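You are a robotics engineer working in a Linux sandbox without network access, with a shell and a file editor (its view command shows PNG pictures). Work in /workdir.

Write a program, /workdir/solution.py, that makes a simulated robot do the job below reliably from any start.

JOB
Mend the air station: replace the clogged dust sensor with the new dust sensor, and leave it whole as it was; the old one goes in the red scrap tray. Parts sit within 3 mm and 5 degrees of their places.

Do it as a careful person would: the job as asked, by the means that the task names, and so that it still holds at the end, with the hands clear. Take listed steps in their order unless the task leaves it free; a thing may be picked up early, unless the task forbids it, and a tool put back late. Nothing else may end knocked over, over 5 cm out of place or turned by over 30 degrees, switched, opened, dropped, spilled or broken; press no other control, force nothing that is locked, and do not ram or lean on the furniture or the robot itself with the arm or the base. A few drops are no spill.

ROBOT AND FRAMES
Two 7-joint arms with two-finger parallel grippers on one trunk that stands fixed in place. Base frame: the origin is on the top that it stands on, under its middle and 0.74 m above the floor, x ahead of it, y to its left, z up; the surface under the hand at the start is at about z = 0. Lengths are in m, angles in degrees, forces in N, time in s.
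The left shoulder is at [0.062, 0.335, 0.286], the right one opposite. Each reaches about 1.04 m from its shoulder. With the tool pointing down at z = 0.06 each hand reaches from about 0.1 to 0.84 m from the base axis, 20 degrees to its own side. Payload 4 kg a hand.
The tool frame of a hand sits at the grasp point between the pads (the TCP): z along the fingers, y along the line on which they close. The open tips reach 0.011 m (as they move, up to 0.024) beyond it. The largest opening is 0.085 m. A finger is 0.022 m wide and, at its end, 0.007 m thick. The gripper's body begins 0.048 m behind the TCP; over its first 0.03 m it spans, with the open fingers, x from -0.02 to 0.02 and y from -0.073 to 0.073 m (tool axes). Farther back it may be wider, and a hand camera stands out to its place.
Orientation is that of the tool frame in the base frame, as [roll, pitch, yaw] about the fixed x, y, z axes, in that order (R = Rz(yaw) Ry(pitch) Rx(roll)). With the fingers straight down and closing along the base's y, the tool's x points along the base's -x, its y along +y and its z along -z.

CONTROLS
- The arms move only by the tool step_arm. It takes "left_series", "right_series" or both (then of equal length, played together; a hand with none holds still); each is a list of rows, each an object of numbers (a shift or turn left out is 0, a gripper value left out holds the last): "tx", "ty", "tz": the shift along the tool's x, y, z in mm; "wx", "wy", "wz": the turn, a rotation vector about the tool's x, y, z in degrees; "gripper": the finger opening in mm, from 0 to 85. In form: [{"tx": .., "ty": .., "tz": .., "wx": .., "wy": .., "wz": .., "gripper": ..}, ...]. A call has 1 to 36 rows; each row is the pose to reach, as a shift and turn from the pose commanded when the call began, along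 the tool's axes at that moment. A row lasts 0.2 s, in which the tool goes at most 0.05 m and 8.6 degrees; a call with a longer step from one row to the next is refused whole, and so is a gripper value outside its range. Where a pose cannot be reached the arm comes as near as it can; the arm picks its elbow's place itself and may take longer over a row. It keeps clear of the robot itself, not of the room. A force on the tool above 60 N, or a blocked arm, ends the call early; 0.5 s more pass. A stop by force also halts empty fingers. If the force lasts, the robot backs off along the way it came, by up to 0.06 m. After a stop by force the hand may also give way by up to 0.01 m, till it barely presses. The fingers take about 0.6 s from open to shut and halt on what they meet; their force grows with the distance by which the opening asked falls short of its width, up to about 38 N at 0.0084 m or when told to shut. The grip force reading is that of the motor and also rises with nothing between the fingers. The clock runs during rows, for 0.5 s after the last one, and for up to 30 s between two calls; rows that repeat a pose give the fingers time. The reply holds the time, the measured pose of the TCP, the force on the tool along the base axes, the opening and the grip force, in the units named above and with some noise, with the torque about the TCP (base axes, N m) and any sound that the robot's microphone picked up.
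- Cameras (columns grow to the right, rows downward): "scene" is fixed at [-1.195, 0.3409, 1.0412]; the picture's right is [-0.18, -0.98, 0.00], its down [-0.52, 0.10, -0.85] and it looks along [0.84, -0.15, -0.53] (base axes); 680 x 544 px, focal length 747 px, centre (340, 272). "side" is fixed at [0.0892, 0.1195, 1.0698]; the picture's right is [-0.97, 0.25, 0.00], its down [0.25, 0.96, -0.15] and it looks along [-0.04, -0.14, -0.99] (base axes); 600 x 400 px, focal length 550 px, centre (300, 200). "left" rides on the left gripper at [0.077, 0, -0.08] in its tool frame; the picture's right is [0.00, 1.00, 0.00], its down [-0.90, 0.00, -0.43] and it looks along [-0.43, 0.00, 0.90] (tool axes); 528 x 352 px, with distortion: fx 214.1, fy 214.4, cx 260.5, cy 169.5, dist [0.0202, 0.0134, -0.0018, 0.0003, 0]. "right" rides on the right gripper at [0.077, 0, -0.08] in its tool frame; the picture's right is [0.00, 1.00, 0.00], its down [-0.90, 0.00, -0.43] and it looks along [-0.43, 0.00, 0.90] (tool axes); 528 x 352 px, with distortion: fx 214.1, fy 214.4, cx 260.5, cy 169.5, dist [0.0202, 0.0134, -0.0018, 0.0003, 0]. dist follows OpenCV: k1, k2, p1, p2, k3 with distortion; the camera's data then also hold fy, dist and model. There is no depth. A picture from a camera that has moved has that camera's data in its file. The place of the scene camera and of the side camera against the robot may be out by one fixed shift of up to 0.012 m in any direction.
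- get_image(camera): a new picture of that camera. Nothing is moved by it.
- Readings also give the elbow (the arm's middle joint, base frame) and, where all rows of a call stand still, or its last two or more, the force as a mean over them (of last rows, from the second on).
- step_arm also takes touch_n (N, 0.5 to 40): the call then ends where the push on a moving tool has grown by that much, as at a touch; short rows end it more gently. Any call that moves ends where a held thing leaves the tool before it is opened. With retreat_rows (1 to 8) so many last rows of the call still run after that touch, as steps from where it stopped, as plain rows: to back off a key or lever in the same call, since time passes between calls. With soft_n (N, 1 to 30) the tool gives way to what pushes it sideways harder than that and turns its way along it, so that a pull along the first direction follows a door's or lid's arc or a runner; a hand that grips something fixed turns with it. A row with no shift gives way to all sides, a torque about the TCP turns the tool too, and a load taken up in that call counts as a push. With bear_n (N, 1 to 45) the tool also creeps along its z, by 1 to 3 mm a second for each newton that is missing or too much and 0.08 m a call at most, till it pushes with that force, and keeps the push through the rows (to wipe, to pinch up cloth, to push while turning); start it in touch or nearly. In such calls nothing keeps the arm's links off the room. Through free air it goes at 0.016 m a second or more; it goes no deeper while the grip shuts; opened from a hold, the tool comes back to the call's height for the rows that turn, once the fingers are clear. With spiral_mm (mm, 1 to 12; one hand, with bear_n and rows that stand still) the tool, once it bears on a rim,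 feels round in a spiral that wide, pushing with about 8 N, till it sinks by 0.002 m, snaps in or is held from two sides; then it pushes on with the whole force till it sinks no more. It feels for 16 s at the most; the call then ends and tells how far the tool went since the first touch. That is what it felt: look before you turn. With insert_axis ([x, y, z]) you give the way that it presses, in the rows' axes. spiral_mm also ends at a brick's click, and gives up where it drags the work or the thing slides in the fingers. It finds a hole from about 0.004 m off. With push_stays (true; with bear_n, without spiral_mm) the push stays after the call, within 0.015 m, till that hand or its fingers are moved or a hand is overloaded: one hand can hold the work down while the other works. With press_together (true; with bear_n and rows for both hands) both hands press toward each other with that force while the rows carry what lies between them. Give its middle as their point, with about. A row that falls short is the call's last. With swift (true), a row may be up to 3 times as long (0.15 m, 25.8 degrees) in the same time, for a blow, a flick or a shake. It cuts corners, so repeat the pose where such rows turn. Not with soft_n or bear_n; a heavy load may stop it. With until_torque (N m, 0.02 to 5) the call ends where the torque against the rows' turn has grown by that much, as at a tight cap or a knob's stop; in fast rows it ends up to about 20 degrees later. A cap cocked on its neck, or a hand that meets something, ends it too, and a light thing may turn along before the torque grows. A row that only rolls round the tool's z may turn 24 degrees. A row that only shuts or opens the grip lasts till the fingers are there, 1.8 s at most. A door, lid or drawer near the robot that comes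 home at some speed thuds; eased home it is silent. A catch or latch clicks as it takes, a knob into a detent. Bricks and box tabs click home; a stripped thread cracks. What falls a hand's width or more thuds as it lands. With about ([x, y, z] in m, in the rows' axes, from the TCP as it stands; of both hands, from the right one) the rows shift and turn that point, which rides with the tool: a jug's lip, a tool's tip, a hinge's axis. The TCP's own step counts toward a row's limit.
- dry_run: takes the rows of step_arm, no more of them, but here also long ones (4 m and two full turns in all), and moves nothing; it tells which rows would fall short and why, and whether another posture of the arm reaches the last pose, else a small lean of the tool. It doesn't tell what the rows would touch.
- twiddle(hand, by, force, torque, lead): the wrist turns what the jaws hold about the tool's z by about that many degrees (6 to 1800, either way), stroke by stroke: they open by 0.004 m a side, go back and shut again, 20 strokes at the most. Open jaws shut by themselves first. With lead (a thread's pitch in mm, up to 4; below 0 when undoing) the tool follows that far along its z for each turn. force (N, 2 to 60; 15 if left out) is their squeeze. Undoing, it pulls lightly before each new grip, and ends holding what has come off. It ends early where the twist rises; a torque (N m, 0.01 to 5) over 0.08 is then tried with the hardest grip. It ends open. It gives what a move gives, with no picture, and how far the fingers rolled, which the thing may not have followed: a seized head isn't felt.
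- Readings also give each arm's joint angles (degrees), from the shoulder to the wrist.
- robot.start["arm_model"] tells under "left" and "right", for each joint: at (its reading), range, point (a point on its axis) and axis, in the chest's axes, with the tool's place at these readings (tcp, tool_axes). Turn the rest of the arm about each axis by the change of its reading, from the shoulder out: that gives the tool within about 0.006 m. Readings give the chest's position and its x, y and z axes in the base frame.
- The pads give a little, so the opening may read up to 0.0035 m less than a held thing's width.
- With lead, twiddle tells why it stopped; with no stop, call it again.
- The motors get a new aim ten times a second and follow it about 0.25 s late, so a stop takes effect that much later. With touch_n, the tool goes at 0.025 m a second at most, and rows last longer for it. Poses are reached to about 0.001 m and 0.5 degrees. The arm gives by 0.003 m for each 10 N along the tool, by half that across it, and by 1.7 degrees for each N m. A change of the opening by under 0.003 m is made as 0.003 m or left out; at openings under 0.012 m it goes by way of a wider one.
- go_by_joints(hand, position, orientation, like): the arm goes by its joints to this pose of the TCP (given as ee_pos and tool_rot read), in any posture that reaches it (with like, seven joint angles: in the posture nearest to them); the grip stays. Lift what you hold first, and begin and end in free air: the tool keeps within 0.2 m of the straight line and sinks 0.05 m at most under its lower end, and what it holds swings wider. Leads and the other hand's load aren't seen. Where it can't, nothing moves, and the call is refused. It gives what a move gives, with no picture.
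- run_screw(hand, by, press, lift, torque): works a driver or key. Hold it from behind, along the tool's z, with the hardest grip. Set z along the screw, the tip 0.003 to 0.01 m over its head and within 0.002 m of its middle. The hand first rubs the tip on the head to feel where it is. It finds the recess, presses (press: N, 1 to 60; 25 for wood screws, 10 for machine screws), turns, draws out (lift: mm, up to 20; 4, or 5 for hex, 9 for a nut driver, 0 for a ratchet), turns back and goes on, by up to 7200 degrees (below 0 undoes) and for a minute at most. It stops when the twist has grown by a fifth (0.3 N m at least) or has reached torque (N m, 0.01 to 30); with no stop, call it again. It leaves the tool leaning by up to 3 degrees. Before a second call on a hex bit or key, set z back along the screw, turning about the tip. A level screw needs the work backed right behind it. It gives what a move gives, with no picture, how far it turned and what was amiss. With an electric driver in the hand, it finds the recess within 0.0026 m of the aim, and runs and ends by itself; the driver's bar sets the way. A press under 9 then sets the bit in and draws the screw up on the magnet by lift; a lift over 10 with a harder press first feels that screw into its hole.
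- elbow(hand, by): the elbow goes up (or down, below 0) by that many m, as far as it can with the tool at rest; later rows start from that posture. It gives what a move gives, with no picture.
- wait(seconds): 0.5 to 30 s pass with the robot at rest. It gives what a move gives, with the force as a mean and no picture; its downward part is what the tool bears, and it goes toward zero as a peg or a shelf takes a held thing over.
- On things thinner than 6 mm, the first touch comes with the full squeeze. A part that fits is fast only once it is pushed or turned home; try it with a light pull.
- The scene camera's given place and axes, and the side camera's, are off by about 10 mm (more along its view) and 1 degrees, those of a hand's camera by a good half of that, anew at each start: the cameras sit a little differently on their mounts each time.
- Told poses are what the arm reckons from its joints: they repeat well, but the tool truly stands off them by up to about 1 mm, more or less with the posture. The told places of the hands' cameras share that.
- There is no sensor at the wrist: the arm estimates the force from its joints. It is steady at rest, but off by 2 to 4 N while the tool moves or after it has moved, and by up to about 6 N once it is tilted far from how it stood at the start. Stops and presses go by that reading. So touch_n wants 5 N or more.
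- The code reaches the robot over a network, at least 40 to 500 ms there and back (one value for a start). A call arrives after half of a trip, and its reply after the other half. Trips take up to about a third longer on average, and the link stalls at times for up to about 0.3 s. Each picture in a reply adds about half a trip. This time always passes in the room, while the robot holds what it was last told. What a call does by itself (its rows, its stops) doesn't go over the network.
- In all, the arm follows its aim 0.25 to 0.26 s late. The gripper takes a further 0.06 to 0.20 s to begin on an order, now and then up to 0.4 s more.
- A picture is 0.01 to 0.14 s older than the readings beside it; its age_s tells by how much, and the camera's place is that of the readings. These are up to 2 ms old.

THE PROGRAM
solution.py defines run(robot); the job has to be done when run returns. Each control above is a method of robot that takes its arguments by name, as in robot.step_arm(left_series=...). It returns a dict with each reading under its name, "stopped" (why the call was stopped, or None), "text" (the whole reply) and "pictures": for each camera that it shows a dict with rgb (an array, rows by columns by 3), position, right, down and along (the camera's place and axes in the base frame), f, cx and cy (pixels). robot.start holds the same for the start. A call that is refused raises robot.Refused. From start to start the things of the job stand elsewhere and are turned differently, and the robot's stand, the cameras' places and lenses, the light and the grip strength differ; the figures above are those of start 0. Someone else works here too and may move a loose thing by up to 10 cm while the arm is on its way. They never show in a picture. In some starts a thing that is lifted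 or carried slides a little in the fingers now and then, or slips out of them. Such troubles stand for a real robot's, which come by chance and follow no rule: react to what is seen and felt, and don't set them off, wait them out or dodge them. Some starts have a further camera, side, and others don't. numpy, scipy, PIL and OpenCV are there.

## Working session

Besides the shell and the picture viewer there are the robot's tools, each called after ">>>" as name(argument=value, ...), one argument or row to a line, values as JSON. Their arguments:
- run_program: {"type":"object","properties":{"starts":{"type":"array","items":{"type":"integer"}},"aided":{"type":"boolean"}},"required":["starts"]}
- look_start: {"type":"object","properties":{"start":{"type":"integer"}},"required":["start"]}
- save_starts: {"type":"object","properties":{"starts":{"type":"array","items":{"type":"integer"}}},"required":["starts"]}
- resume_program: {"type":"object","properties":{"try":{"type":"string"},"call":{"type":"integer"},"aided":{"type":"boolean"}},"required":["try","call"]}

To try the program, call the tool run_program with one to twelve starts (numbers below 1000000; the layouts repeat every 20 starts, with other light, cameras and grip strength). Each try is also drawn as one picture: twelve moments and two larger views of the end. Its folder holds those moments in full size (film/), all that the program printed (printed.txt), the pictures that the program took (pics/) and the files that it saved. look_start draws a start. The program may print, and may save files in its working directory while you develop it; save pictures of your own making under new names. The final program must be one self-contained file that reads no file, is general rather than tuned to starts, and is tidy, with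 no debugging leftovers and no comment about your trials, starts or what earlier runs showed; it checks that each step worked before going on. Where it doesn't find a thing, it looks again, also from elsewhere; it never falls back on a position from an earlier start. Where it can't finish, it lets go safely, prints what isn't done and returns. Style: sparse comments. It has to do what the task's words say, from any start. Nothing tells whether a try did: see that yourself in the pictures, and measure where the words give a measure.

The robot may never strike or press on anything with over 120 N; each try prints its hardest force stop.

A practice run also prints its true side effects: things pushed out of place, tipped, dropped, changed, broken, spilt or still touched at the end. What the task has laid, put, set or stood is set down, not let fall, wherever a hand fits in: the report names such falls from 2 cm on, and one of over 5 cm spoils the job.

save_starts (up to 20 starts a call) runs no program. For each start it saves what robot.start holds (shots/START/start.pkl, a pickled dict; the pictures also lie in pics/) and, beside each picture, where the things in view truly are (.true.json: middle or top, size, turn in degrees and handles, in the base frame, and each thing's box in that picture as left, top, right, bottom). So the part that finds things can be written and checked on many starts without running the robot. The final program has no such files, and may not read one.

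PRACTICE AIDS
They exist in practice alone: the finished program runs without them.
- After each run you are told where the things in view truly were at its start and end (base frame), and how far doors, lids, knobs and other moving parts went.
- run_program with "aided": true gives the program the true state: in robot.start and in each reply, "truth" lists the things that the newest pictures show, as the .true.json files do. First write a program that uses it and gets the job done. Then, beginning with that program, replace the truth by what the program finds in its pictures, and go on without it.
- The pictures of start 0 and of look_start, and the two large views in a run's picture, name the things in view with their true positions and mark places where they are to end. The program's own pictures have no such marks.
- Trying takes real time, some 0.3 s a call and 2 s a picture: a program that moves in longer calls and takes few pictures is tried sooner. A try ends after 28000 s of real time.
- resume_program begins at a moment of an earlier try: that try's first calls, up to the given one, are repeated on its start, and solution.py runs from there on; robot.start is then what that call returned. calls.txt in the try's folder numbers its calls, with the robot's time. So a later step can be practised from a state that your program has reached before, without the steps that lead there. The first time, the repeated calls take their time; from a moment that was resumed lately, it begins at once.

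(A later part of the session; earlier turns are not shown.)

```bash
cd /workdir; cat src/a_geometry.py src/b_plan.py
```

```text
"""Mend the air station: swap the clogged dust sensor for the new one and close it up again."""
import contextlib
import functools
import itertools
import math

import cv2
import numpy as np
from scipy.ndimage import distance_transform_edt, map_coordinates
from scipy.spatial.transform import Rotation

HANDS = ("left", "right")
OTHER = {"left": "right", "right": "left"}
LABEL = {"base": "station", "hood": "hood", "bar": "clamp bar", "old": "clogged sensor",
         "new": "new sensor", "tray": "scrap tray"}

# Every thing's frame is at the middle of its box, x along its length.
SIZE = {"base": np.array([.132, .080, .012]), "hood": np.array([.101, .057, .040]),
        "bar": np.array([.082, .016, .010]), "old": np.array([.044, .034, .022]),
        "new": np.array([.044, .034, .022]), "tray": np.array([.090, .072, .022])}
SEAT = {"hood": .026, "bar": .036, "old": .020, "new": .020}
TIP_HEIGHT = {"hood": .016, "bar": .0016, "old": .009, "new": .009}
POST_X, POST_TOP, TRAY_FLOOR = .033, .048, .004
OVER_TABLE, OVER_STATION = .043, .061

SHOULDER = {"left": np.array([.06, .33, .2858]), "right": np.array([.06, -.33, .2858])}
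JOINT_SIGN = {"left": np.array([-1, 1, 1, 1, 1, 1, 1]), "right": np.array([1, 1, -1, 1, -1, 1, -1])}
UPPER_ARM, FOREARM, WRIST = .4208, .3143, .3095
BARRED = 100.
STATE_SCALE = np.array([5, 5, 8, .2, .3, .3])


# ---------------------------------------------------------------- geometry

def frame(x=0., y=0., z=0., yaw=0.):
    c, s = math.cos(math.radians(yaw)), math.sin(math.radians(yaw))
    return np.array([[c, -s, 0, x], [s, c, 0, y], [0, 0, 1, z], [0, 0, 0, 1.]])


def pointing_down(heading, lean=0.):
    """Fingers down, the camera toward the heading and the wrist leaning that way."""
    c, s = math.cos(math.radians(lean)), math.sin(math.radians(lean))
    return frame(yaw=heading) @ np.array([[c, 0, -s, 0], [0, -1, 0, 0], [-s, 0, -c, 0], [0, 0, 0, 1.]])


def motion(vector):
    """The transform of a shift and a rotation vector."""
    pose = np.eye(4)
    pose[:3, :3] = cv2.Rodrigues(np.array(vector[3:], float))[0]
    pose[:3, 3] = vector[:3]
    return pose


def offset(a, b):
    """Shift and rotation vector that lead from a to b, in a's axes."""
    step = np.linalg.inv(a) @ b
    return np.r_[step[:3, 3], Rotation.from_matrix(step[:3, :3]).as_rotvec()]


def place(pose, points):
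    return points @ np.swapaxes(pose[..., :3, :3], -1, -2) + pose[..., None, :3, 3]


def raised(pose, height):
    return frame(z=height) @ pose


def yaw_of(pose):
    return math.degrees(math.atan2(pose[1, 0], pose[0, 0]))


def tilt_of(pose):
    return math.degrees(math.acos(np.clip(pose[2, 2], -1, 1)))


def wrap(angle, period=360.):
    return (angle + period / 2) % period - period / 2


def apart(a, b):
    return float(np.linalg.norm(a[:2, 3] - b[:2, 3]))


def half_height(name, pose):
    return float(np.abs(pose[2, :3]) @ SIZE[name]) / 2


def tipped(axis, angle):
    return motion(np.r_[0, 0, 0, math.radians(angle) * np.eye(3)[axis]])


def levelled(pose):
    """The turn, within a thing, to axes whose z is the one of its own that points most nearly up."""
    k = np.abs(pose[2, :3]).argmax()
    z, x = np.sign(pose[2, k]) * np.eye(3)[k], np.eye(3)[2 if k == 0 else 0]
    turn = np.eye(4)
    turn[:3, :3] = np.array([x, np.cross(z, x), z]).T
    return turn


def quarter_turns(name, pose):
    """How many quarter turns a thing lies from the way up that the job needs."""
    turns = round(tilt_of(levelled(pose)) / 90)
    return {"old": 0, "bar": turns % 2}.get(name, turns)


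def box_distance(points, pose, size):
    out = np.abs((points - pose[:3, 3]) @ pose[:3, :3]) - np.asarray(size) / 2
    return np.linalg.norm(np.maximum(out, 0), axis=-1) + np.minimum(out.max(-1), 0)


def solids_of(name, pose):
    """The boxes that a thing is made of."""
    if name == "base":
        parts = [((0, 0, 0), SIZE[name]), ((0, 0, .0075), (.094, .050, .003)), ((0, 0, .012), (.052, .042, .006))]
        parts += [((s * POST_X, 0, .024), (.006, .006, .036)) for s in (-1, 1)]
    elif name == "tray":
        parts = [((s * .0425, 0, 0), (.005, .072, .022)) for s in (-1, 1)]
        parts += [((0, s * .0335, 0), (.090, .005, .022)) for s in (-1, 1)]
    else:
        parts = [((0, 0, 0), SIZE[name])]
    return [(pose @ frame(*centre), np.array(size)) for centre, size in parts]


# ---------------------------------------------------------------- the robot's shape

def tip_depth(opening):
    """How far the finger tips reach beyond the TCP."""
    return math.sqrt(.057 ** 2 - (opening / 2 - .0052) ** 2) - .0321


def lowest_tip(tool, opening):
    tips = [(x, y, tip_depth(opening)) for x in (-.011, .011) for y in (-opening / 2 - .007, opening / 2 + .007)]
    return place(tool, np.array(tips))[..., 2].min(-1)


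def backed(tool, distance):
    """The tool drawn back by distance, as steeply as its pads' plane allows."""
    across = tool[..., :3, 1]
    way = np.array([0, 0, 1]) - across[..., 2:] * across
    tool = tool.copy()
    tool[..., :3, 3] += distance * way / np.linalg.norm(way, axis=-1, keepdims=True)
    return tool


def hand_spheres(opening):
    """Rows of x, y, z, radius and the clearance wanted, in the tool frame."""
    tip, half = 1000 * tip_depth(opening), 500 * opening
    rows = []
    for s in (-1, 1):
        rows += [(x, s * (half + y), tip - z, 0, 4) for z in (0, 9, 19, 30) for x in (-11, 11) for y in (0, 7)]
        rows += [(0, s * (half + 3.5), tip - 3.5, 3.5, 4)]
        rows += [(x, s * (half + r), tip - z, r, 4) for x in (-4.5, 4.5) for z, r in ((10, 5), (20, 6.5), (32, 6.5))]
        rows += [(0, s * (half + 9), tip - 42, 11, 4), (0, s * (half + 14), tip - 55, 16, 6)]
        rows += [(0, s * (42 + .35 * half), z, 19, 10) for z in (-62, -85)]
        rows += [(0, s * 20, -69, 22, 8), (0, s * 20, -92, 24, 10), (55, s * 20, -155, 32, 15)]
    rows += [(-40, 0, -103, 24, 12), (83, 0, -100, 22, 15), (52, 0, -108, 20, 12)]
    rows += [(0, 0, z, 42, 15) for z in (-120, -155)] + [(0, 0, z, 48, 25) for z in (-200, -255, -310)]
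    return np.array(rows) / 1000


def load_spheres(name, in_hand):
    """Points over the underside and the top rim of a held thing."""
    size = SIZE[name]
    grid = [np.linspace(-s / 2, s / 2, math.ceil(s / .022) + 1) for s in size]
    points = place(in_hand, np.array(list(itertools.product(*grid))))
    return np.c_[points, np.zeros(len(points)), np.full(len(points), .012)]


def posture(hand, tools):
    """Joint angles, elbow and shoulder-to-wrist span for tool poses, with the elbow straight up."""
    span = tools[:, :3, 3] - WRIST * tools[:, :3, 2] - SHOULDER[hand]
    reach = np.linalg.norm(span, axis=1)
    swing = np.arctan2(span[:, 1], span[:, 0])
    bend = np.arccos(np.clip((reach ** 2 - UPPER_ARM ** 2 - FOREARM ** 2) / (2 * UPPER_ARM * FOREARM), -1, 1))
    lean = np.arccos(span[:, 2] / reach) - np.arctan2(FOREARM * np.sin(bend), UPPER_ARM + FOREARM * np.cos(bend))

    def link(angle):
        return np.stack([np.sin(angle) * np.cos(swing), np.sin(angle) * np.sin(swing), np.cos(angle)], 1)

    across = np.stack([-np.sin(swing), np.cos(swing), 0 * swing], 1)
    axes = np.stack([link(lean + bend + np.pi / 2), across, link(lean + bend)], 1)
    m = axes @ (tools[:, :3, :3] * [-1, -1, 1])
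    twists = np.abs([np.arctan2(m[:, 1, 2], m[:, 0, 2]), np.arctan2(m[:, 2, 1], -m[:, 2, 0])])
    side = np.where((twists.T / [130, 155]).max(1) < ((np.pi - twists.T) / [130, 155]).max(1), 1, -1)
    joints = np.stack([swing, lean, 0 * swing, bend, np.arctan2(side * m[:, 1, 2], side * m[:, 0, 2]),
                       side * np.arccos(np.clip(m[:, 2, 2], -1, 1)),
                       np.arctan2(side * m[:, 2, 1], -side * m[:, 2, 0])], 1)
    return np.degrees(joints) * JOINT_SIGN[hand], SHOULDER[hand] + UPPER_ARM * link(lean), reach


def arm_spheres(hand, tools, shape, elbows):
    """Centres, radii and wanted clearances of the hand's shape and the arm's links, for each tool pose."""
    wrists = (tools[:, :3, 3] - WRIST * tools[:, :3, 2])[:, None]
    elbows = elbows[:, None]
    share = np.linspace(.2, 1, 5)[:, None]
    links = [wrists + share * (elbows - wrists), elbows + share[:4] * (SHOULDER[hand] - elbows)]
    centres = np.concatenate([place(tools, shape[:, :3])] + links, 1)
    return centres, np.r_[shape[:, 3], np.full(9, .055)], np.r_[shape[:, 4], np.full(9, .03)]


def trunk_distance(hand, points):
    """Distance to the mast and to the other arm's column."""
    def column(centre, radius, height):
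        out = np.linalg.norm(points[..., :2] - centre[:2], axis=-1) - radius
        over = points[..., 2] - height
        return np.hypot(np.maximum(out, 0), np.maximum(over, 0)) + np.minimum(np.maximum(out, over), 0)

    foot, along = np.array([0, 0, .115]), np.array([-.26, 0, .966])
    run = np.maximum((points - foot) @ along, 0)[..., None]
    pole = np.linalg.norm(points - foot - run * along, axis=-1) - .024
    plate = box_distance(points, frame(-.025, 0, .1025), (.19, .058, .027))
    return np.minimum.reduce([pole, plate, column(np.zeros(2), .053, .045), column(np.zeros(2), .045, .09),
                              column(SHOULDER[OTHER[hand]], .055, .34)])


def crowding(gap, wanted):
    """Cost of clearances (last axis) that fall short of what is wanted."""
    short = np.clip(1 - gap / wanted, 0, None).max(-1)
    return 3 * short ** 2 + BARRED * np.clip((short - .8) * 10, 0, None)


def overshoot(value, easy, limit):
    part = np.clip((value - easy) / (limit - easy), 0, None)
    return 2 * part ** 2 + BARRED * np.clip((part - 1) * 10, 0, None)


# ---------------------------------------------------------------- planning

class Room:
    """What is known to stand where, and what a pose of an arm costs among it."""
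    CELL, ORIGIN, CELLS = .005, np.array([-.15, -.5]), (180, 200)
    CLUTTER_HEIGHT = .1
    BEARINGS = np.array([(math.cos(a), math.sin(a)) for a in np.radians(np.arange(0, 360, 15))])

    def __init__(self, free_points):
        self.pose = {}
        self.free_points = np.array(free_points)[:, :2]
        self.bare = np.zeros(self.CELLS, bool)
        self.covered = np.zeros(self.CELLS, bool)
        self.votes = np.zeros(self.CELLS)
        self.to_bulky = np.ones(self.CELLS)
        self.to_unknown = np.zeros(self.CELLS)
        self.visited = [(.25, 0.)]
        self.balked = {hand: [] for hand in HANDS}

    def cell_points(self):
        cells = np.stack(np.indices(self.CELLS), -1) * self.CELL + self.ORIGIN
        return np.dstack([cells, np.zeros(self.CELLS)])

    def note_table(self, bare, covered):
        """Bulky is what no view shows bare; fit to put things on is what most views show bare all round."""
        self.votes += np.where(cv2.dilate(covered.astype(np.uint8), np.ones((3, 3))), -1, bare)
        self.bare |= bare
        self.covered |= covered
        for name, pose in self.pose.items():
            self.covered &= box_distance(self.cell_points(), pose, SIZE[name] + [0, 0, .1]) > .012
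        disc = cv2.getStructuringElement(cv2.MORPH_ELLIPSE, (7, 7))
        bulky = cv2.morphologyEx((self.covered & ~self.bare).astype(np.uint8), cv2.MORPH_OPEN, disc)
        self.to_bulky = distance_transform_edt(bulky == 0) * self.CELL
        self.to_unknown = distance_transform_edt(self.votes > 0) * self.CELL

    def lookup(self, grid, points):
        index = np.rint((points[..., :2] - self.ORIGIN) / self.CELL).astype(int)
        return grid[np.clip(index[..., 0], 0, self.CELLS[0] - 1), np.clip(index[..., 1], 0, self.CELLS[1] - 1)]

    def solids(self, without=()):
        return [s for name, pose in self.pose.items() if name not in without for s in solids_of(name, pose)]

    def bounds(self):
        """How far open air reaches in each bearing: round the shoulders, the work and where the arms stood."""
        groups = ((np.array(list(SHOULDER.values())), .075), (np.array(self.visited + [(-.1, 0)]), .16),
                  (self.free_points, .04))
        return np.max([(points[:, :2] @ self.BEARINGS.T).max(0) + margin for points, margin in groups], 0)

    def cost(self, hand, tools, shape, solids, other_arm=None):
        tools = np.asarray(tools)
        joints, elbows, reach = posture(hand, tools)
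        cost = overshoot(-reach, -.29, -.254) + overshoot(reach, .68, .725)
        cost += overshoot(-joints[:, 1], -14, 30)
        for joint, easy, limit in ((1, 100, 120), (4, 60, 130), (5, 100, 113), (6, 95, 155)):
            cost += overshoot(np.abs(joints[:, joint]), easy, limit)
        for pose in self.balked[hand]:
            cost += 30 * np.exp(-(((tools - pose)[:, :3] / [.6, .6, .6, .04]) ** 2).sum((1, 2)))
        ok = np.flatnonzero(cost < 5 * BARRED)
        if not len(ok):
            return cost
        centres, radii, wanted = arm_spheres(hand, tools[ok], shape, elbows[ok])
        gap = trunk_distance(hand, centres) - radii
        own = np.linalg.norm(centres[:, :len(shape), :2] - SHOULDER[hand][:2], axis=-1) - .055 - shape[:, 3]
        extra = crowding(gap, np.maximum(wanted, .012)) + crowding(gap[:, -6:], .11) + crowding(own, .02)
        height = centres[..., 2] - radii
        gap = np.where(radii > .007, height, height * wanted / .0012)
        for pose, size in solids:
            low = height < pose[2, 3] + np.abs(pose[2, :3]) @ size / 2 + .03
            gap[low] = np.minimum(gap[low], box_distance(centres[low], pose, size) - (radii + 0 * gap)[low])
        extra += crowding(gap, wanted)
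        clutter = np.maximum(self.lookup(self.to_bulky, centres) - radii, height - self.CLUTTER_HEIGHT)
        extra += np.minimum(5 * np.clip(1 - clutter / .025, 0, None).max(1) ** 2, 30)
        beyond = ((centres[..., :2] @ self.BEARINGS.T - self.bounds()).max(-1) + radii).max(1)
        extra += np.minimum((np.clip(beyond, 0, None) / .018) ** 2, 30 + 100 * beyond.clip(0))
        if other_arm is not None:
            extra += crowding(arms_gap(centres, radii, *other_arm), .03)
        cost[ok] += extra
        return cost


def arms_gap(centres, radii, other_centres, other_radii):
    """Clearance of each of an arm's spheres from the nearest sphere of the other arm."""
    flat = centres.reshape(-1, 3)
    squares = (flat ** 2).sum(1)[:, None] + (other_centres ** 2).sum(1) - 2 * flat @ other_centres.T
    return (np.sqrt(np.maximum(squares, 0)) - other_radii).min(1).reshape(centres.shape[:-1]) - radii


def state_of(tool, hand=None):
    """Place, heading and lean (about the heading's axes) of a tool; for a hand, the heading its wrist is wound to."""
    axis = np.cross([0, 0, -1], tool[:3, 2])
    lean = axis / max(np.linalg.norm(axis), 1e-9) * math.acos(np.clip(-tool[2, 2], -1, 1))
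    heading = yaw_of(motion(np.r_[0, 0, 0, -lean]) @ tool)
    if hand:
        out = tool[:3, 3] - WRIST * tool[:3, 2] - SHOULDER[hand]
        swing = math.degrees(math.atan2(out[1], out[0]))
        heading = swing + wrap(heading - swing)
    return np.r_[tool[:3, 3], math.radians(heading), lean @ frame(yaw=heading)[:3, :2]]
< truncated lines 325-383 >
..., lowest):
    """Rows for the cheapest way found from start to goal, or None."""
    def cost(tools):
        return room.cost(hand, tools, shape, solids, other_arm)

    def legs(*states):
        return [between(p, q, .02) for p, q in zip(states, states[1:]) if np.abs(q - p).max() > 1e-6]

    def length(*states):
        return np.linalg.norm(np.diff(states, axis=0) * STATE_SCALE, axis=1).sum()

    def rated(*states):
        return cost(sum(legs(*states), [start, goal])).max() + length(*states), legs(*states)

    def up_to(state, height):
        return np.r_[state[:2], max(state[2], height), state[3:]]

    a, b = state_of(start, hand), state_of(goal, hand)
    first, last = up_to(a, lowest), up_to(b, lowest)
    ends = cost(sum(legs(a, first) + legs(last, b), [start, goal])).max()
    ways = [rated(a, up_to(a, lowest + rise), up_to(b, lowest + rise), b) for rise in (0, .015, .03, .05, .08, .12)]
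    score, way = min(ways, key=lambda entry: entry[0])
    if score > ends + length(a, first, last, b) + 1.5:
        vias = scattered(first, last, lowest, 900, 1.3)
        rank = np.maximum(cost(tools_of(vias)), ends) + [length(a, first, via, last, b) for via in vias]
        for i in np.argsort(rank)[:120]:
            if rank[i] < min(score - .5, ends + 20):
                score, way = min((score, way), rated(a, first, vias[i], last, b), key=lambda entry: entry[0])
    for allowance in (4, 15):
        if ends < BARRED and score > ends + length(a, first, last, b) + allowance + 8:
            targets = tools_of(scattered(first, last, lowest, 400, 2))
            found = explore(*tools_of(np.array([first, last])), targets, lambda tools: cost(tools) > ends + allowance)
            if found:
                score, way = ends + allowance, legs(a, first) + found + legs(last, b)
    if score > max(BARRED, cost([start, goal]).max() + 10):
        return None
    return [pose for leg in way for pose in leg + leg[-1:]] or [goal]


class Grasp:
    """A hand, its pose in the thing's frame, and the width between the pads."""

    def __init__(self, hand, name, tool, width, cost=0.):
        self.hand, self.name, self.tool, self.width, self.cost = hand, name, tool, width, cost
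        self.approach = min(width + .016, .085)
        self.release = width + .010


def top_grasp(size, tip_height, heading, lean, along=0.):
    """The tool's pose in the frame of a level box, with the lowest corner of the tips at tip_height."""
    width = size[1 if heading % 180 == 0 else 0]
    tool = pointing_down(heading, lean)
    pad = place(tool, np.array([[0, 0, tip_depth(width) - .007]]))[0]
    return frame(along - pad[0], -pad[1], tip_height - size[2] / 2 - lowest_tip(tool, width)) @ tool, width


def view_poses(tool, target):
    """Poses turned like tool from which the hand's camera looks down on target, with their costs."""
    heading = np.r_[tool[:2, 0] / np.linalg.norm(tool[:2, 0]), 0]
    camera = place(tool, np.array([[.077, 0, -.08]]))[0]
    lean = math.degrees(math.asin(-tool[2, 0]))
    poses, costs = [], []
    for rise, slant in itertools.product((.05, .07, .10, .14), (4, 11, 18, 25)):
        drop = camera[2] + rise - target[2]
        wanted = target + heading * drop * math.tan(math.radians(lean + slant))
        poses.append(frame(*(wanted - camera)[:2], rise) @ tool)
        costs.append(12 * (rise - .05) + ((slant - 9) / 14) ** 2)
    return np.array(poses), np.array(costs)


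def station_cost(room, hand, name, tools, poses, opening, looking=True):
    """What it costs to come down to these tool poses, with a look at the thing's poses from above."""
    shape, solids = hand_spheres(opening), room.solids(without=[name])
    tools = np.array(tools)
    cost = np.max([room.cost(hand, backed(tools, z), shape, solids) for z in (0, .02, .05)], 0)
    for i in np.flatnonzero(cost < BARRED) if looking else ():
        views, effort = view_poses(tools[i], poses[i][:3, 3])
        cost[i] += .5 * (room.cost(hand, views, shape, solids) + effort).min()
    return cost


def grasps(room, name, crosswise):
    """The ways to take a thing from above, however it lies, cheapest first."""
    pose = room.pose[name]
    turn = levelled(pose)
    size = np.abs(turn[:3, :3].T) @ SIZE[name]
    tip_height = max(TIP_HEIGHT[name], size[2] - .026)
    leans, shifts = range(-24, 25, 8) if name == "bar" else range(-32, 33, 8), [(0, 0)]
    if tilt_of(pose) > 3:
        leans, shifts = range(-50, 51, 10), [(0, 0), (0, .005)] + [(s * .022, .002) for s in (-1, 1) if size[0] > .07]
    options = []
    for heading, lean, (along, higher) in itertools.product(range(0, 360, 90 if crosswise else 180), leans, shifts):
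        tool, width = top_grasp(size, tip_height + higher, heading, lean, along * (heading % 180 == 0))
        tool = pose @ turn @ tool
        sunk = max(.0016 - lowest_tip(tool, width), .0016 - lowest_tip(tool, width + .016), 0)
        slant, roll = 180 - tilt_of(tool), math.degrees(math.asin(tool[2, 1]))
        if width < .06 and slant < 55 and sunk < size[2] / 2:
            cost = (slant / 14) ** 2 + (roll / 14) ** 2 + (along / .02) ** 2 + (higher + sunk) / .005
            cost += 15 * (name == "hood" and width < SIZE[name][1] - .001)
            options.append((np.linalg.inv(pose) @ backed(tool, sunk), width, cost))
    found = [Grasp(hand, name, *option) for hand in HANDS for option in options]
    for grasp in found:
        grasp.cost += station_cost(room, grasp.hand, name, [pose @ grasp.tool], [pose], grasp.approach)[0]
    return sorted((g for g in found if g.cost < BARRED), key=lambda g: g.cost)


def drags(room, name):
    """A shift over the table that takes a thing into the open, and ways to set the shut fingers on it, cheapest first."""
    pose, solids = room.pose[name], room.solids([name])
    outline = place(pose, load_spheres(name, np.eye(4))[:, :3])

    def space(points):
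        gaps = [box_distance(points, *solid) for solid in solids] + [room.lookup(room.to_bulky, points)]
        return np.minimum(np.min(gaps + [trunk_distance(hand, points) / 2 for hand in HANDS], 0), .03).mean()

    shift = max(np.c_[.025 * room.BEARINGS, 0 * room.BEARINGS[:, 0]], key=lambda way: space(outline + way) + space(outline + way / 3))
    found = []
    for hand, heading, lean in itertools.product(HANDS, range(0, 360, 45), (0, -15, 15, -30, 30)):
        tool = pointing_down(yaw_of(pose @ levelled(pose)) + heading, lean)
        tip = place(tool, np.array([[math.copysign(.011, lean) * bool(lean), 0, tip_depth(0)]]))[0]
        tool = frame(*(pose[:3, 3] + [0, 0, half_height(name, pose)] - tip)) @ tool
        cost = station_cost(room, hand, name, [tool, frame(*shift) @ tool], [pose] * 2, 0).max() + (lean / 10) ** 2
        found.append(Grasp(hand, name, np.linalg.inv(pose) @ tool, 0, cost))
        found[-1].approach = 0
    return shift, sorted((g for g in found if g.cost < BARRED), key=lambda g: g.cost)


def best_goal(room, grasp, goals):
    """The cheapest of the goal poses for a thing in this grasp, as (cost, goal)."""
    goals = np.array(goals)
    cost = station_cost(room, grasp.hand, grasp.name, goals @ grasp.tool, goals, grasp.release)
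    cost += [np.linalg.norm(offset(room.pose[grasp.name], goal)[3:]) / 5 for goal in goals]
    return cost.min(), goals[cost.argmin()]


def ways_down(grasp, pose):
    """Attitudes in which to let a thing go on the table, with costs: on a face, or on an edge from which it tips there."""
    name, ways = grasp.name, []
    for k, sense in itertools.product(range(3), (-1, 1)):
        level = np.eye(4)
        level[:3, :3] = Rotation.align_vectors([[0, 0, 1]], [sense * pose[:3, k]])[0].as_matrix() @ pose[:3, :3]
        axis = np.cross((level @ grasp.tool)[:3, 2], [0, 0, -1]) + 1e-9
        axis = np.r_[0, 0, 0, axis / np.linalg.norm(axis)]
        for short in (0, 14, 28, 42) if quarter_turns(name, level) < quarter_turns(name, pose) else (0,):
            lie, further = (motion(axis * math.radians(angle)) @ level for angle in (short, short + 14 * (short > 0)))
            slant = 180 - tilt_of(lie @ grasp.tool)
            height = max(half_height(name, lie), .0015 - lowest_tip(lie @ grasp.tool, grasp.approach))
            if np.abs(further[2, :3] / SIZE[name]).argmax() == k and slant < 58 and height < half_height(name, lie) + .01:
                cost = 25 * quarter_turns(name, level) + short / 12 + max(slant - 30, 0) / 4
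                ways.append((cost + np.linalg.norm(offset(pose, level)[3:]), raised(lie, height)))
    return sorted(ways, key=lambda way: way[0])


def parking_spots(room, name, lie):
    """Poses on bare table for a thing, roomiest and nearest to the station first, with their costs."""
    grid = np.array(list(itertools.product(np.arange(.10, .52, .02), np.arange(-.30, .31, .02), (0, -40, 40, 90, -90))))
    grid = grid[room.lookup(room.to_unknown, grid) > .015]
    spots = np.array([frame(x, y, 0, yaw) for x, y, yaw in grid]).reshape(-1, 4, 4) @ lie
    points = place(spots, load_spheres(name, np.eye(4))[:, :3])
    cost = crowding(room.lookup(room.to_unknown, points), .03) + crowding(trunk_distance("left", points), .09)
    for shoulder in SHOULDER.values():
        cost += crowding(np.linalg.norm(points[..., :2] - shoulder[:2], axis=-1) - .06, .22)
    for other, pose in room.pose.items():
        if other != name:
            cost += crowding(box_distance(points, pose, SIZE[other]), .075 if "hood" in (name, other) else .05)
    cost += 5 * np.linalg.norm(grid[:, :2] - room.pose["base"][:2, 3], axis=1) + np.abs(grid[:, 2]) / 200
    order = [i for i in np.argsort(cost)[:400] if cost[i] < BARRED]
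    return spots[order], cost[order]


def best_spot(room, grasp):
    """The cheapest place on the table for a thing in this grasp, as (cost, pose)."""
    best = (np.inf, None)
    for effort, lie in ways_down(grasp, room.pose[grasp.name])[:3]:
        spots, cost = parking_spots(room, grasp.name, lie) if effort < best[0] else ((), ())
        if len(spots):
            where = room, grasp.hand, grasp.name
            cost = cost + effort + 2 * station_cost(*where, spots @ grasp.tool, spots, grasp.approach, False)
            few = np.argsort(cost)[:12]
            cost = cost[few] + station_cost(*where, spots[few] @ grasp.tool, spots[few], grasp.approach)
            best = min(best, (cost.min(), spots[few[cost.argmin()]]), key=lambda option: option[0])
    return best


def hold_approach(tools):
    """Stages of the holding hand: coming in along its fingers, just over the ledge, and on it."""
    return [raised(tools, .006) @ frame(z=-back) for back in (.075, .03, .015, 0)] + [tools]


def hold_downs():
    """Ways to press on the base plate's ledge, in its frame, as (tool, opening, point pressed on, cost)."""
    options, leans = [], (18, 28, 38, 48)
    for end, x, lean, side in itertools.product((-1, 1), (.042, .052), leans, (-1, 1)):
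        tool = pointing_down(90 - 90 * end * side, side * lean)
        edge = place(tool, np.array([[side * .011, 0, tip_depth(.068)]]))[0]
        options.append((frame(*(np.array([end * x, 0, .006]) - edge)) @ tool, .068, np.array([end * x, 0]), 0.))
    ledge = np.array([(x * sx, y * sy, .006) for x, y in ((.061, .035), (.0595, .0335), (.058, .032), (.0595, .018), (.045, .0345))
                      for sx in (-1, 1) for sy in (-1, 1)])
    inside = (SIZE["base"][:2] / 2 - np.abs(ledge[:, :2])).min(1)
    shape = hand_spheres(0)
    tips = np.array([(x, y, tip_depth(0)) for x in (-.011, .011) for y in (-.007, .007)])
    for bearing, lean, roll in itertools.product(range(0, 360, 15), leans, (0, 90, 180, 270)):
        tool = pointing_down(bearing, lean) @ frame(yaw=roll)
        turned = place(tool, tips)
        for corner in turned[turned[:, 2] < turned[:, 2].min() + 1e-4]:
            tools = np.array([frame(*(point - corner)) @ tool for point in ledge])
            centres = place(np.array(hold_approach(tools)[1:]), shape[:, :3])
            gap = (box_distance(centres, frame(z=SEAT["hood"]), SIZE["hood"]) - shape[:, 3]).min((0, 2))
            options += [(tools[i], 0., ledge[i, :2], .5 + ((.009 - min(gap[i], inside[i])) / .004) ** 2)
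                        for i in np.flatnonzero(gap > .004)]
    return options


def plan_opening(room):
    """Pairs of a grasp on the hood and a hold on the base by the other hand, cheapest first."""
    base, hood = room.pose["base"], room.pose["hood"]
    holds, plans = hold_downs(), []
    for holder in HANDS:
        pulls = []
        for heading, lean, along in itertools.product((0, 180), range(-30, 31, 10), (0, -.012, .012, -.024, .024)):
            tool, width = top_grasp(SIZE["hood"], TIP_HEIGHT["hood"], heading, lean, along)
            grasp = Grasp(OTHER[holder], "hood", tool, width, (lean / 22) ** 2 + (along / .022) ** 2)
            grasp.cost += station_cost(room, grasp.hand, "hood", [hood @ tool], [hood], grasp.approach, False)[0]
            if grasp.cost < BARRED:
                pulls.append((grasp, (np.linalg.inv(base) @ hood @ frame(along))[:2, 3]))
        for opening in {h[1] for h in holds}:
            chosen = [h for h in holds if h[1] == opening]
            tools, points = base @ np.array([h[0] for h in chosen]), np.array([h[2] for h in chosen])
            shape = hand_spheres(opening)
            stages = hold_approach(tools)
            cost = np.max([room.cost(holder, stage, shape, room.solids(["base"])) for stage in stages[::2]], 0)
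            cost += (np.degrees(np.arccos(-tools[:, 2, 2])) / 40) ** 2 + [h[3] for h in chosen]
            keep = [i for i in np.argsort(cost)[:400] if cost[i] < BARRED]
            if not keep:
                continue
            homeward = stages[0][keep].copy()
            homeward[:, :2, 3] += .3 * (SHOULDER[holder][:2] + [.3, 0] - homeward[:, :2, 3])
            tools = np.concatenate([stage[keep] for stage in stages[::2]] + [homeward])
            centres, radii, _ = arm_spheres(holder, tools, shape, posture(holder, tools)[1])
            for grasp, middle in pulls:
                pulling = np.array([hood @ grasp.tool, raised(hood @ grasp.tool, .02)])
                theirs, their_radii, _ = arm_spheres(grasp.hand, pulling, hand_spheres(grasp.width + .006),
                                                     posture(grasp.hand, pulling)[1])
                big, their_big = radii > .006, their_radii > .006
                gap = arms_gap(centres[:, big], radii[big], theirs[:, their_big].reshape(-1, 3),
                               np.tile(their_radii[their_big], 2))
                tight = crowding(gap, np.where(radii[big] > .04, .03, .016)).reshape(4, -1)
                lever = np.linalg.norm(points[keep] - middle, axis=1)
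                total = grasp.cost + cost[keep] + 2 * tight[:3].max(0) + np.minimum(tight[3], 4) + (lever / .05) ** 2
                plans += [(total[i], grasp, chosen[keep[i]]) for i in np.argsort(total)[:2] if total[i] < BARRED]
    return sorted(plans, key=lambda plan: plan[0])
```

```bash
cd /workdir; sed -n 95,165p src/b_plan.py; cat src/c_vision.py
```

```text
    if hand:
        out = tool[:3, 3] - WRIST * tool[:3, 2] - SHOULDER[hand]
        swing = math.degrees(math.atan2(out[1], out[0]))
        heading = swing + wrap(heading - swing)
    return np.r_[tool[:3, 3], math.radians(heading), lean @ frame(yaw=heading)[:3, :2]]


def tools_of(states):
    zero = np.zeros(len(states))
    turn = Rotation.from_rotvec(np.c_[zero, zero, states[:, 3]]) * Rotation.from_rotvec(np.c_[states[:, 4:], zero])
    tools = np.tile(np.eye(4), (len(states), 1, 1))
    tools[:, :3, :3] = turn.as_matrix() * [1, -1, -1]
    tools[:, :3, 3] = states[:, :3]
    return tools


def between(a, b, step):
    """Tool poses after state a up to state b."""
    angle = math.degrees(abs(b[3] - a[3]) + np.linalg.norm(b[4:] - a[4:]))
    count = max(1, math.ceil(max(np.linalg.norm(b[:3] - a[:3]) / step, angle / 7)))
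    return list(tools_of(a + np.arange(1, count + 1)[:, None] / count * (b - a)))


def line(start, goal, step):
    a, b = state_of(start), state_of(goal)
    b[3] = a[3] + wrap(b[3] - a[3], 2 * math.pi)
    return between(a, b, step)


def scattered(first, last, lowest, count, width):
    """Random states round the straight way from first to last."""
    dice = np.random.default_rng(0)
    states = first + dice.uniform(-.1, 1.1, (count, 6)) * (last - first)
    states += dice.normal(size=(count, 6)) * [.1, .1, .06, .5, .2, .2] * dice.uniform(.2, width, (count, 1))
    states[:, 2] = lowest + np.abs(states[:, 2] - lowest)
    return states


def explore(first, last, targets, barred):
    """Tool poses that lead from first to last, found by growing a tree from each end, or None."""
    def grow(tree, target):
        gaps = np.array([state for state, _ in tree]) - state_of(target)
        gaps[:, 3] = wrap(gaps[:, 3], 2 * math.pi)
        path = tree[np.linalg.norm(gaps * STATE_SCALE, axis=1).argmin()][1]
        tools = line(path[-1], target, .02)
        free = np.argmax(np.r_[barred(tools), True])
        if free:
            reached = tools[-1 if free == len(tools) else 2 * free // 3]
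            tree.append((state_of(reached), path + [reached]))
        return free == len(tools)

    trees = [[(state_of(end), [end])] for end in (first, last)]
    for i, target in enumerate(targets):
        grow(trees[i % 2], target)
        if grow(trees[1 - i % 2], trees[i % 2][-1][1][-1]):
            path, way = trees[0][-1][1] + trees[1][-1][1][-2::-1], []
            while len(path) > 1:
                skip = next((k for k in range(len(path) - 1, 1, -1) if not barred(line(path[0], path[k], .02)).any()), 1)
                way, path = way + [line(path[0], path[skip], .02)], path[skip:]
            return way
    return None


def route(room, hand, start, goal, shape, solids, other_arm, lowest):
    """Rows for the cheapest way found from start to goal, or None."""
    def cost(tools):
        return room.cost(hand, tools, shape, solids, other_arm)

    def legs(*states):
        return [between(p, q, .02) for p, q in zip(states, states[1:]) if np.abs(q - p).max() > 1e-6]



# ---------------------------------------------------------------- pictures

LIGHT, WARM, BLUE, GREEN, RED, OCHRE = range(6)
CHANNELS = np.array([(.33, .34, .33), (1, 0, -1), (-1, 0, 1), (-.5, 1, -.5), (1, -1, 0), (0, 1, -1)], np.float32)
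FAINTEST = np.array([.012, .004, .012, .005, .012, .003])
GAMMA = 1.4
# Ranges of brightness and of the warm, green and red channels relative to it.
TINT = {"base": ((.1, 1.2), (-.35, .08), (.09, .6), (-.8, -.08)), "hood": ((.4, 9), (.045, .24), (-.02, .06), (0, .13)),
        "bar": ((.2, 9), (.6, 3), (-.22, .06), (.3, 1.1)), "old": ((.15, 1.6), (.18, .75), (-.2, .07), (.06, .55)),
        "new": ((.2, 9), (-1.4, -.4), (-.12, .12), (-.8, -.18)), "tray": ((.12, 9), (.5, 3), (-2, -.24), (.5, 3))}


def spread(*sigmas):
    """A covariance from three deviations in mm and three in degrees."""
    return np.diag(np.r_[np.array(sigmas[:3]) / 1000, np.radians(sigmas[3:])] ** 2)


def carried(pose):
    """The matrix that takes a small motion from a frame at pose into the outer frame."""
    turn = pose[:3, :3]
    return np.block([[turn, np.cross(pose[:3, 3], turn.T).T], [np.zeros((3, 3)), turn]])


class Picture:
    """A picture, balanced so that the table is grey and of brightness one."""

    def __init__(self, shot):
        self.told = frame(*shot["position"])
        self.told[:3, :3] = np.array([shot["right"], shot["down"], shot["along"]]).T
        self.focal = np.array([shot["f"], shot.get("fy", shot["f"])])
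        self.centre = np.array([shot["cx"], shot["cy"]])
        self.lens = np.array(shot.get("dist", np.zeros(5)), float)
        rgb = np.asarray(shot["rgb"], np.float32)
        self.extent = np.array(rgb.shape[1::-1])
        few = cv2.blur(rgb, (5, 5))[:260:3, ::3].reshape(-1, 3)
        plain = few[(few.mean(1) > 45) & (np.ptp(few, axis=1) < .3 * few.mean(1))]
        plain = plain if len(plain) > 100 else few + 1
        grey = np.median(plain / plain.mean(1, keepdims=True), 0) * np.median(plain.mean(1))
        rgb = (rgb / grey).astype(np.float32)
        soft = [cv2.GaussianBlur(rgb @ weights, (0, 0), .7 if i == LIGHT else .9) for i, weights in enumerate(CHANNELS)]
        self.layers = [cv2.GaussianBlur(rgb ** GAMMA @ weights, (0, 0), .7 if i == LIGHT else .9)
                       for i, weights in enumerate(CHANNELS)]
        self.slopes = np.array([cv2.Sobel(layer, -1, 1, 0) + 1j * cv2.Sobel(layer, -1, 0, 1) for layer in soft]) / 8
        self.noise = np.median(np.abs(self.slopes[:, :260:2, ::2]), (1, 2)) / 1.18
        self.faintest = np.maximum(2.2 * self.noise, FAINTEST)
        self.light = cv2.GaussianBlur(soft[LIGHT], (0, 0), 1)
        self.tints = [self.light] + [cv2.GaussianBlur(soft[i], (0, 0), 1) / (self.light + .05) for i in (WARM, GREEN, RED)]

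    def tinted(self, ranges):
        return np.all([(low < tint) & (tint < high) for tint, (low, high) in zip(self.tints, ranges)], 0).astype(np.uint8)

    def ray(self, pixel):
        matrix = np.array([[self.focal[0], 0, self.centre[0]], [0, self.focal[1], self.centre[1]], [0, 0, 1]])
        return np.r_[cv2.undistortPoints(np.array([[pixel]], float), matrix, self.lens).ravel(), 1]

    def project(self, points):
        """Pixels of points given in the camera's frame."""
        depth = np.maximum(points[..., 2], .005)
        x, y = np.clip(points[..., 0] / depth, -3, 3), np.clip(points[..., 1] / depth, -3, 3)
        k1, k2, p1, p2, k3 = self.lens
        r = x * x + y * y
        bulge = 1 + r * (k1 + r * (k2 + r * k3))
        bent = [x * bulge + 2 * p1 * x * y + p2 * (r + 2 * x * x), y * bulge + p1 * (r + 2 * y * y) + 2 * p2 * x * y]
        return np.stack(bent, -1) * self.focal + self.centre

    def shows(self, points, blocks):
        """Which points (camera frame) lie in the picture and not behind one of the blocks."""
        pixels = self.project(points)
        seen = (points[:, 2] > .02) & (pixels > 4).all(1) & (pixels < self.extent - [5, 20]).all(1)
        poses, halves = np.array([pose for pose, _ in blocks]), np.array([size for _, size in blocks])[:, None] / 2
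        eye = -poses[:, None, :3, 3] @ poses[:, :3, :3]
        rays = (points[seen] * (1 - .002 / points[seen, 2:])) @ poses[:, :3, :3] + 1e-12
        near, far = (-halves - eye) / rays, (halves - eye) / rays
        enter, leave = np.minimum(near, far).max(2), np.maximum(near, far).min(2)
        seen[seen] = ~((enter < leave) & (enter > 0) & (enter < 1)).any(0)
        return seen

    def read(self, layer, pixels):
        return map_coordinates(layer, np.moveaxis(pixels[..., ::-1], -1, 0), float, order=1, mode="nearest")


# ---------------------------------------------------------------- what the things look like
# An edge is a row of: point (3), direction along it (3), direction in which its channel falls (3), channel, weight.

def straight_mark(start, end, count, falling, channel, weight):
    start, end = np.array(start, float), np.array(end, float)
    points = start + (np.arange(count)[:, None] + .5) / count * (end - start)
    return np.c_[points / 1000, np.tile([*(end - start), *falling, channel, weight], (count, 1))]


def round_mark(centre, radius, count, sense, channel, weight):
    angles = np.arange(count) * 2 * np.pi / count
    out = np.stack([np.cos(angles), np.sin(angles), 0 * angles], 1)
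    return np.c_[(centre + radius * out) / 1000, np.cross([0, 0, 1], out), sense * out, np.tile([channel, weight], (count, 1))]


SLOTS = 4.79 * np.arange(-5, 6)
MARKS = {
    "base": [round_mark((s * 39, s * 16, 15.7), 2.75, 8, 1, LIGHT, .8) for s in (-1, 1)]
    + [round_mark((s * 33, 0, 42.3), 1.5, 6, 1, LIGHT, .8) for s in (-1, 1)]
    + [straight_mark((-10.5, 10 * s + 2.1 * t, 9), (10.5, 10 * s + 2.1 * t, 9), 7, (0, t, 0), WARM, .7)
       for s in (-1, 1) for t in (-1, 1)],
    "hood": [straight_mark((x + 1.06 * s, -15, 20.45), (x + 1.06 * s, 15, 20.45), 3, (-s, 0, 0), LIGHT, 1) for x in SLOTS for s in (-1, 1)]
    + [straight_mark((x - 1, 17.95 * s, 20.45), (x + 1, 17.95 * s, 20.45), 1, (0, -s, 0), LIGHT, 1) for x in SLOTS for s in (-1, 1)],
    "bar": [round_mark((s * 33, 0, 5), 3.33, 8, -1, WARM, .8) for s in (-1, 1)],
    "new": [round_mark((0, 0, 11), 13, 20, -1, BLUE, 1), round_mark((0, 0, 11), 4.4, 8, 1, LIGHT, .8)],
    "old": [], "tray": []}
# Rounded boxes as they appear: height of the middle, size, radii of level and upright edges (mm), channel, weight.
BODIES = {"base": [(7.5, (95.8, 52, 3), 2.3, 2, GREEN, .8), (0, (132.1, 80.4, 12), 1.8, 2, LIGHT, -.6)],
          "hood": [(0, (100.7, 56.8, 40.9), 2.3, 4.2, WARM, .7)], "bar": [(0, (82.15, 16.15, 10), 0, 2, WARM, 1)],
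          "new": [(0, (44.2, 34.05, 22), 1.2, .8, BLUE, 1)], "old": [(0, (44.2, 34.05, 22), 1.2, .8, OCHRE, .6)],
          "tray": [(0, (90, 72, 22), 1, 5, RED, .6)]}


def outline(eye, top, height, size, level_radius, upright_radius, channel, weight):
    """The edges along a rounded box's silhouette; a negative weight means a box darker than its ground.

    Given the axis that points up, the sides count as shaded: the top's rim shows, and a narrow side doesn't.
    """
    half, eye = np.array(size) / 2, 1000 * eye - [0, 0, height]
    rows = []
    for k, s, t in itertools.product(range(3), (-1, 1), (-1, 1)):
        i, j = (k + 1) % 3, (k + 2) % 3
        facing = [axis for axis, side in ((i, s), (j, t)) if side * eye[axis] > half[axis]]
        radius = upright_radius if k == 2 else level_radius
        along, corner = np.eye(3)[k], s * np.eye(3)[i] + t * np.eye(3)[j]
        middle, reach = corner * (half - radius), half[k] - (level_radius if k == 2 else upright_radius) - 1
        if len(facing) == 2 and top in facing:
            middle, out = middle + .7 * radius * corner, corner * (1 - 2 * np.eye(3)[top])
        elif len(facing) == 1:
            out = np.cross(along, middle - eye)
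            out *= np.sign(out @ corner) / np.linalg.norm(out)
            middle, side = middle + radius * out, facing[0]
            if top not in (None, side) and size[top] * (abs(eye[side]) - half[side]) < .024 * eye @ eye:
                continue
        else:
            continue
        if reach > 2:
            middle[2] += height
            rows.append(straight_mark(middle - reach * along, middle + reach * along, round(min(reach / 1.5, 18)),
                                      np.sign(weight) * out, channel, abs(weight) * (1 if len(facing) == 1 else .7)))
    return rows


class Edges:
    """The edges that a thing at this pose in the camera's frame should show."""

    def __init__(self, picture, name, pose, blocks):
        eye = np.linalg.inv(pose)[:3, 3]
        rows = [mark for mark in MARKS[name] if eye[2] - mark[0, 2] > .3 * np.linalg.norm(eye)]
        top = None if name in ("base", "hood") else int(np.abs(picture.told[2, :3] @ pose[:3, :3]).argmax())
        rows = np.vstack(rows + [part for body in BODIES[name] for part in outline(eye, top, *body)] + [np.zeros((0, 11))])
        points = place(pose, rows[:, :3])
        keep = picture.shows(points, blocks)
        self.share = keep.mean() if len(keep) else 0.
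        self.rows, points = rows[keep], points[keep]
        self.channel, self.weight = self.rows[:, 9].astype(int), self.rows[:, 10]
        self.pixels = picture.project(points)
        moved = picture.project(points[:, None] + 1e-5 * pose[:3, :3].T) - self.pixels[:, None]
        by_shift = np.swapaxes(moved, 1, 2) * 1e5
        self.jacobian = np.concatenate([by_shift, np.cross(self.rows[:, None, :3], by_shift)], 2)
        along = np.einsum("nij,nj->ni", by_shift, self.rows[:, 3:6])
        self.along = along / np.linalg.norm(along, axis=1, keepdims=True)
        self.normal = self.along[:, ::-1] * [1, -1]
        self.normal *= np.sign(np.einsum("ni,nij,nj->n", self.normal, by_shift, self.rows[:, 6:9]))[:, None]

    def agreement(self, picture, steps):
        """How well the picture bears the edges out after each of these small motions."""
        width, height = picture.extent
        moved = (steps.astype(np.float32) @ self.jacobian.reshape(-1, 6).T.astype(np.float32)).reshape(len(steps), -1, 2)
        pixels = np.rint(moved + self.pixels.astype(np.float32)).astype(np.int32)
        index = (self.channel * height + pixels[..., 1].clip(0, height - 1)) * width + pixels[..., 0].clip(0, width - 1)
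        facing = -(self.normal @ [1, -1j]) / (2.5 * picture.faintest[self.channel])
        fall = (picture.slopes.ravel()[index] * facing.astype(np.complex64)).real
        return (fall / (1 + np.abs(fall))).clip(-.2) @ self.weight / self.weight.sum()

    def misses(self, picture, reach):
        """How far along its normal each edge is found, in pixels, and how surely (0 if not at all)."""
        steps = np.arange(-6, 6.1, .5)
        pixels = (self.pixels[:, None, None] + steps[:, None, None] * self.normal[:, None, None]
                  + np.array([-.7, .7])[:, None] * self.along[:, None, None])
        profile = np.zeros(pixels.shape[:2])
        for channel in set(self.channel):
            profile[self.channel == channel] = picture.read(picture.layers[channel], pixels[self.channel == channel]).mean(2)
        fall = (profile[:, :-4] + profile[:, 1:-3] - profile[:, 3:-1] - profile[:, 4:]) / 3
        fall /= GAMMA * np.maximum(picture.read(picture.light, self.pixels), .1)[:, None] ** (GAMMA - 1)
        left, middle, right = fall[:, :-2], fall[:, 1:-1], fall[:, 2:]
        peaks = (middle >= left) & (middle > right) & (middle > picture.faintest[self.channel, None])
        where = steps[3:-3] + .25 * (left - right) / np.minimum(left + right - 2 * middle, -1e-9) * peaks
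        pick = np.arange(len(fall)), (peaks * middle * np.exp(-.5 * (where / reach) ** 2)).argmax(1)
        blur = 1.5 * picture.noise[self.channel] / np.maximum(middle[pick], 1e-6)
        return where[pick], peaks[pick] / np.hypot(.3 / self.weight, blur)


def search(picture, name, pose, doubt, blocks, count=5000):
    """The best of many poses drawn round pose, with its agreement."""
    edges = Edges(picture, name, pose, blocks)
    if len(edges.rows) < 12:
        return -1., pose
    dice, root = np.random.default_rng(0), np.linalg.cholesky(doubt)
    draws = dice.normal(size=(count, 6)) * dice.uniform(.2, 1.2, (count, 1))
    for scatter in (.25, .1, .04, 0):
        scores = edges.agreement(picture, draws @ root.T) - .004 * (draws ** 2).sum(1)
        order = np.argsort(-scores)[:max(count // 150, 6)]
        best, draws = draws[order[0]], np.repeat(draws[order], 20, 0)
        draws += scatter * dice.normal(size=draws.shape) * (np.arange(len(draws)) % 20 > 0)[:, None]
    return scores[order[0]], pose @ motion(root @ best)


class Fit:
    """A thing's pose in the camera's frame, drawn onto the picture's edges, and how well it suits them."""

    def __init__(self, picture, name, start, doubt, blocks):
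        self.pose, self.support, self.evidence, self.share, self.colour = start, 0., 0., 0., 0.
        stiffness = np.linalg.inv(doubt)
        for reach in (2.2, 1.6, 1.2, 1.2):
            edges = Edges(picture, name, self.pose, blocks)
            if len(edges.rows) < 12:
                return
            miss, sureness = edges.misses(picture, reach)
            rows = np.einsum("ni,nij->nj", edges.normal, edges.jacobian)
            step, back = np.zeros(6), offset(self.pose, start)
            for scale in (reach, .6 * reach, .5 * reach):
                weights = sureness ** 2 / (1 + ((miss - rows @ step) / scale) ** 2) ** 2 / 3
                information, pull = rows.T * weights @ rows, rows.T * weights @ miss
                step = np.linalg.solve(information + stiffness, pull + stiffness @ back)
            self.pose = self.pose @ motion(step)
        self.doubt = np.linalg.inv(information + np.linalg.inv(spread(50, 50, 50, 40, 40, 40)))
        self.rest = self.doubt @ (pull - information @ step)
        self.support = np.average((np.abs(miss - rows @ step) < 1.1) & (sureness > 0), weights=edges.weight)
        self.evidence = (self.support - .5) * edges.weight.sum()
        self.share, self.colour = edges.share, colour_share(picture, name, self.pose, blocks)

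    def sound(self, support, share, colour):
        return self.support > support and self.share > share and self.colour > colour


def colour_share(picture, name, pose, blocks):
    """How much of a thing's visible faces has its colour; one if next to nothing of them shows.

    The hood's faint colour only shows where the light falls on it from above.
    """
    height, size = BODIES[name][0][:2]
    eye, steps = np.linalg.inv(pose)[:3, 3], (-.86, -.7, -.35, 0, .35, .7, .86)
    lit = np.flatnonzero((np.sign(eye) * (picture.told[2, :3] @ pose[:3, :3]) > .3) | (name != "hood"))
    faces = [np.roll([np.sign(eye[k]), u, v], k) for k in lit for u in steps for v in steps
             if abs(eye[k]) - size[k] / 2000 > .3 * np.linalg.norm(eye) and max(abs(u), abs(v)) > .8]
    points = place(pose, (np.reshape(faces, (-1, 3)) * size / 2 + [0, 0, height]) / 1000)
    points = points[picture.shows(points, blocks)]
    return picture.read(picture.tinted(TINT[name]), picture.project(points)).mean() if len(points) > 4 else 1.
```

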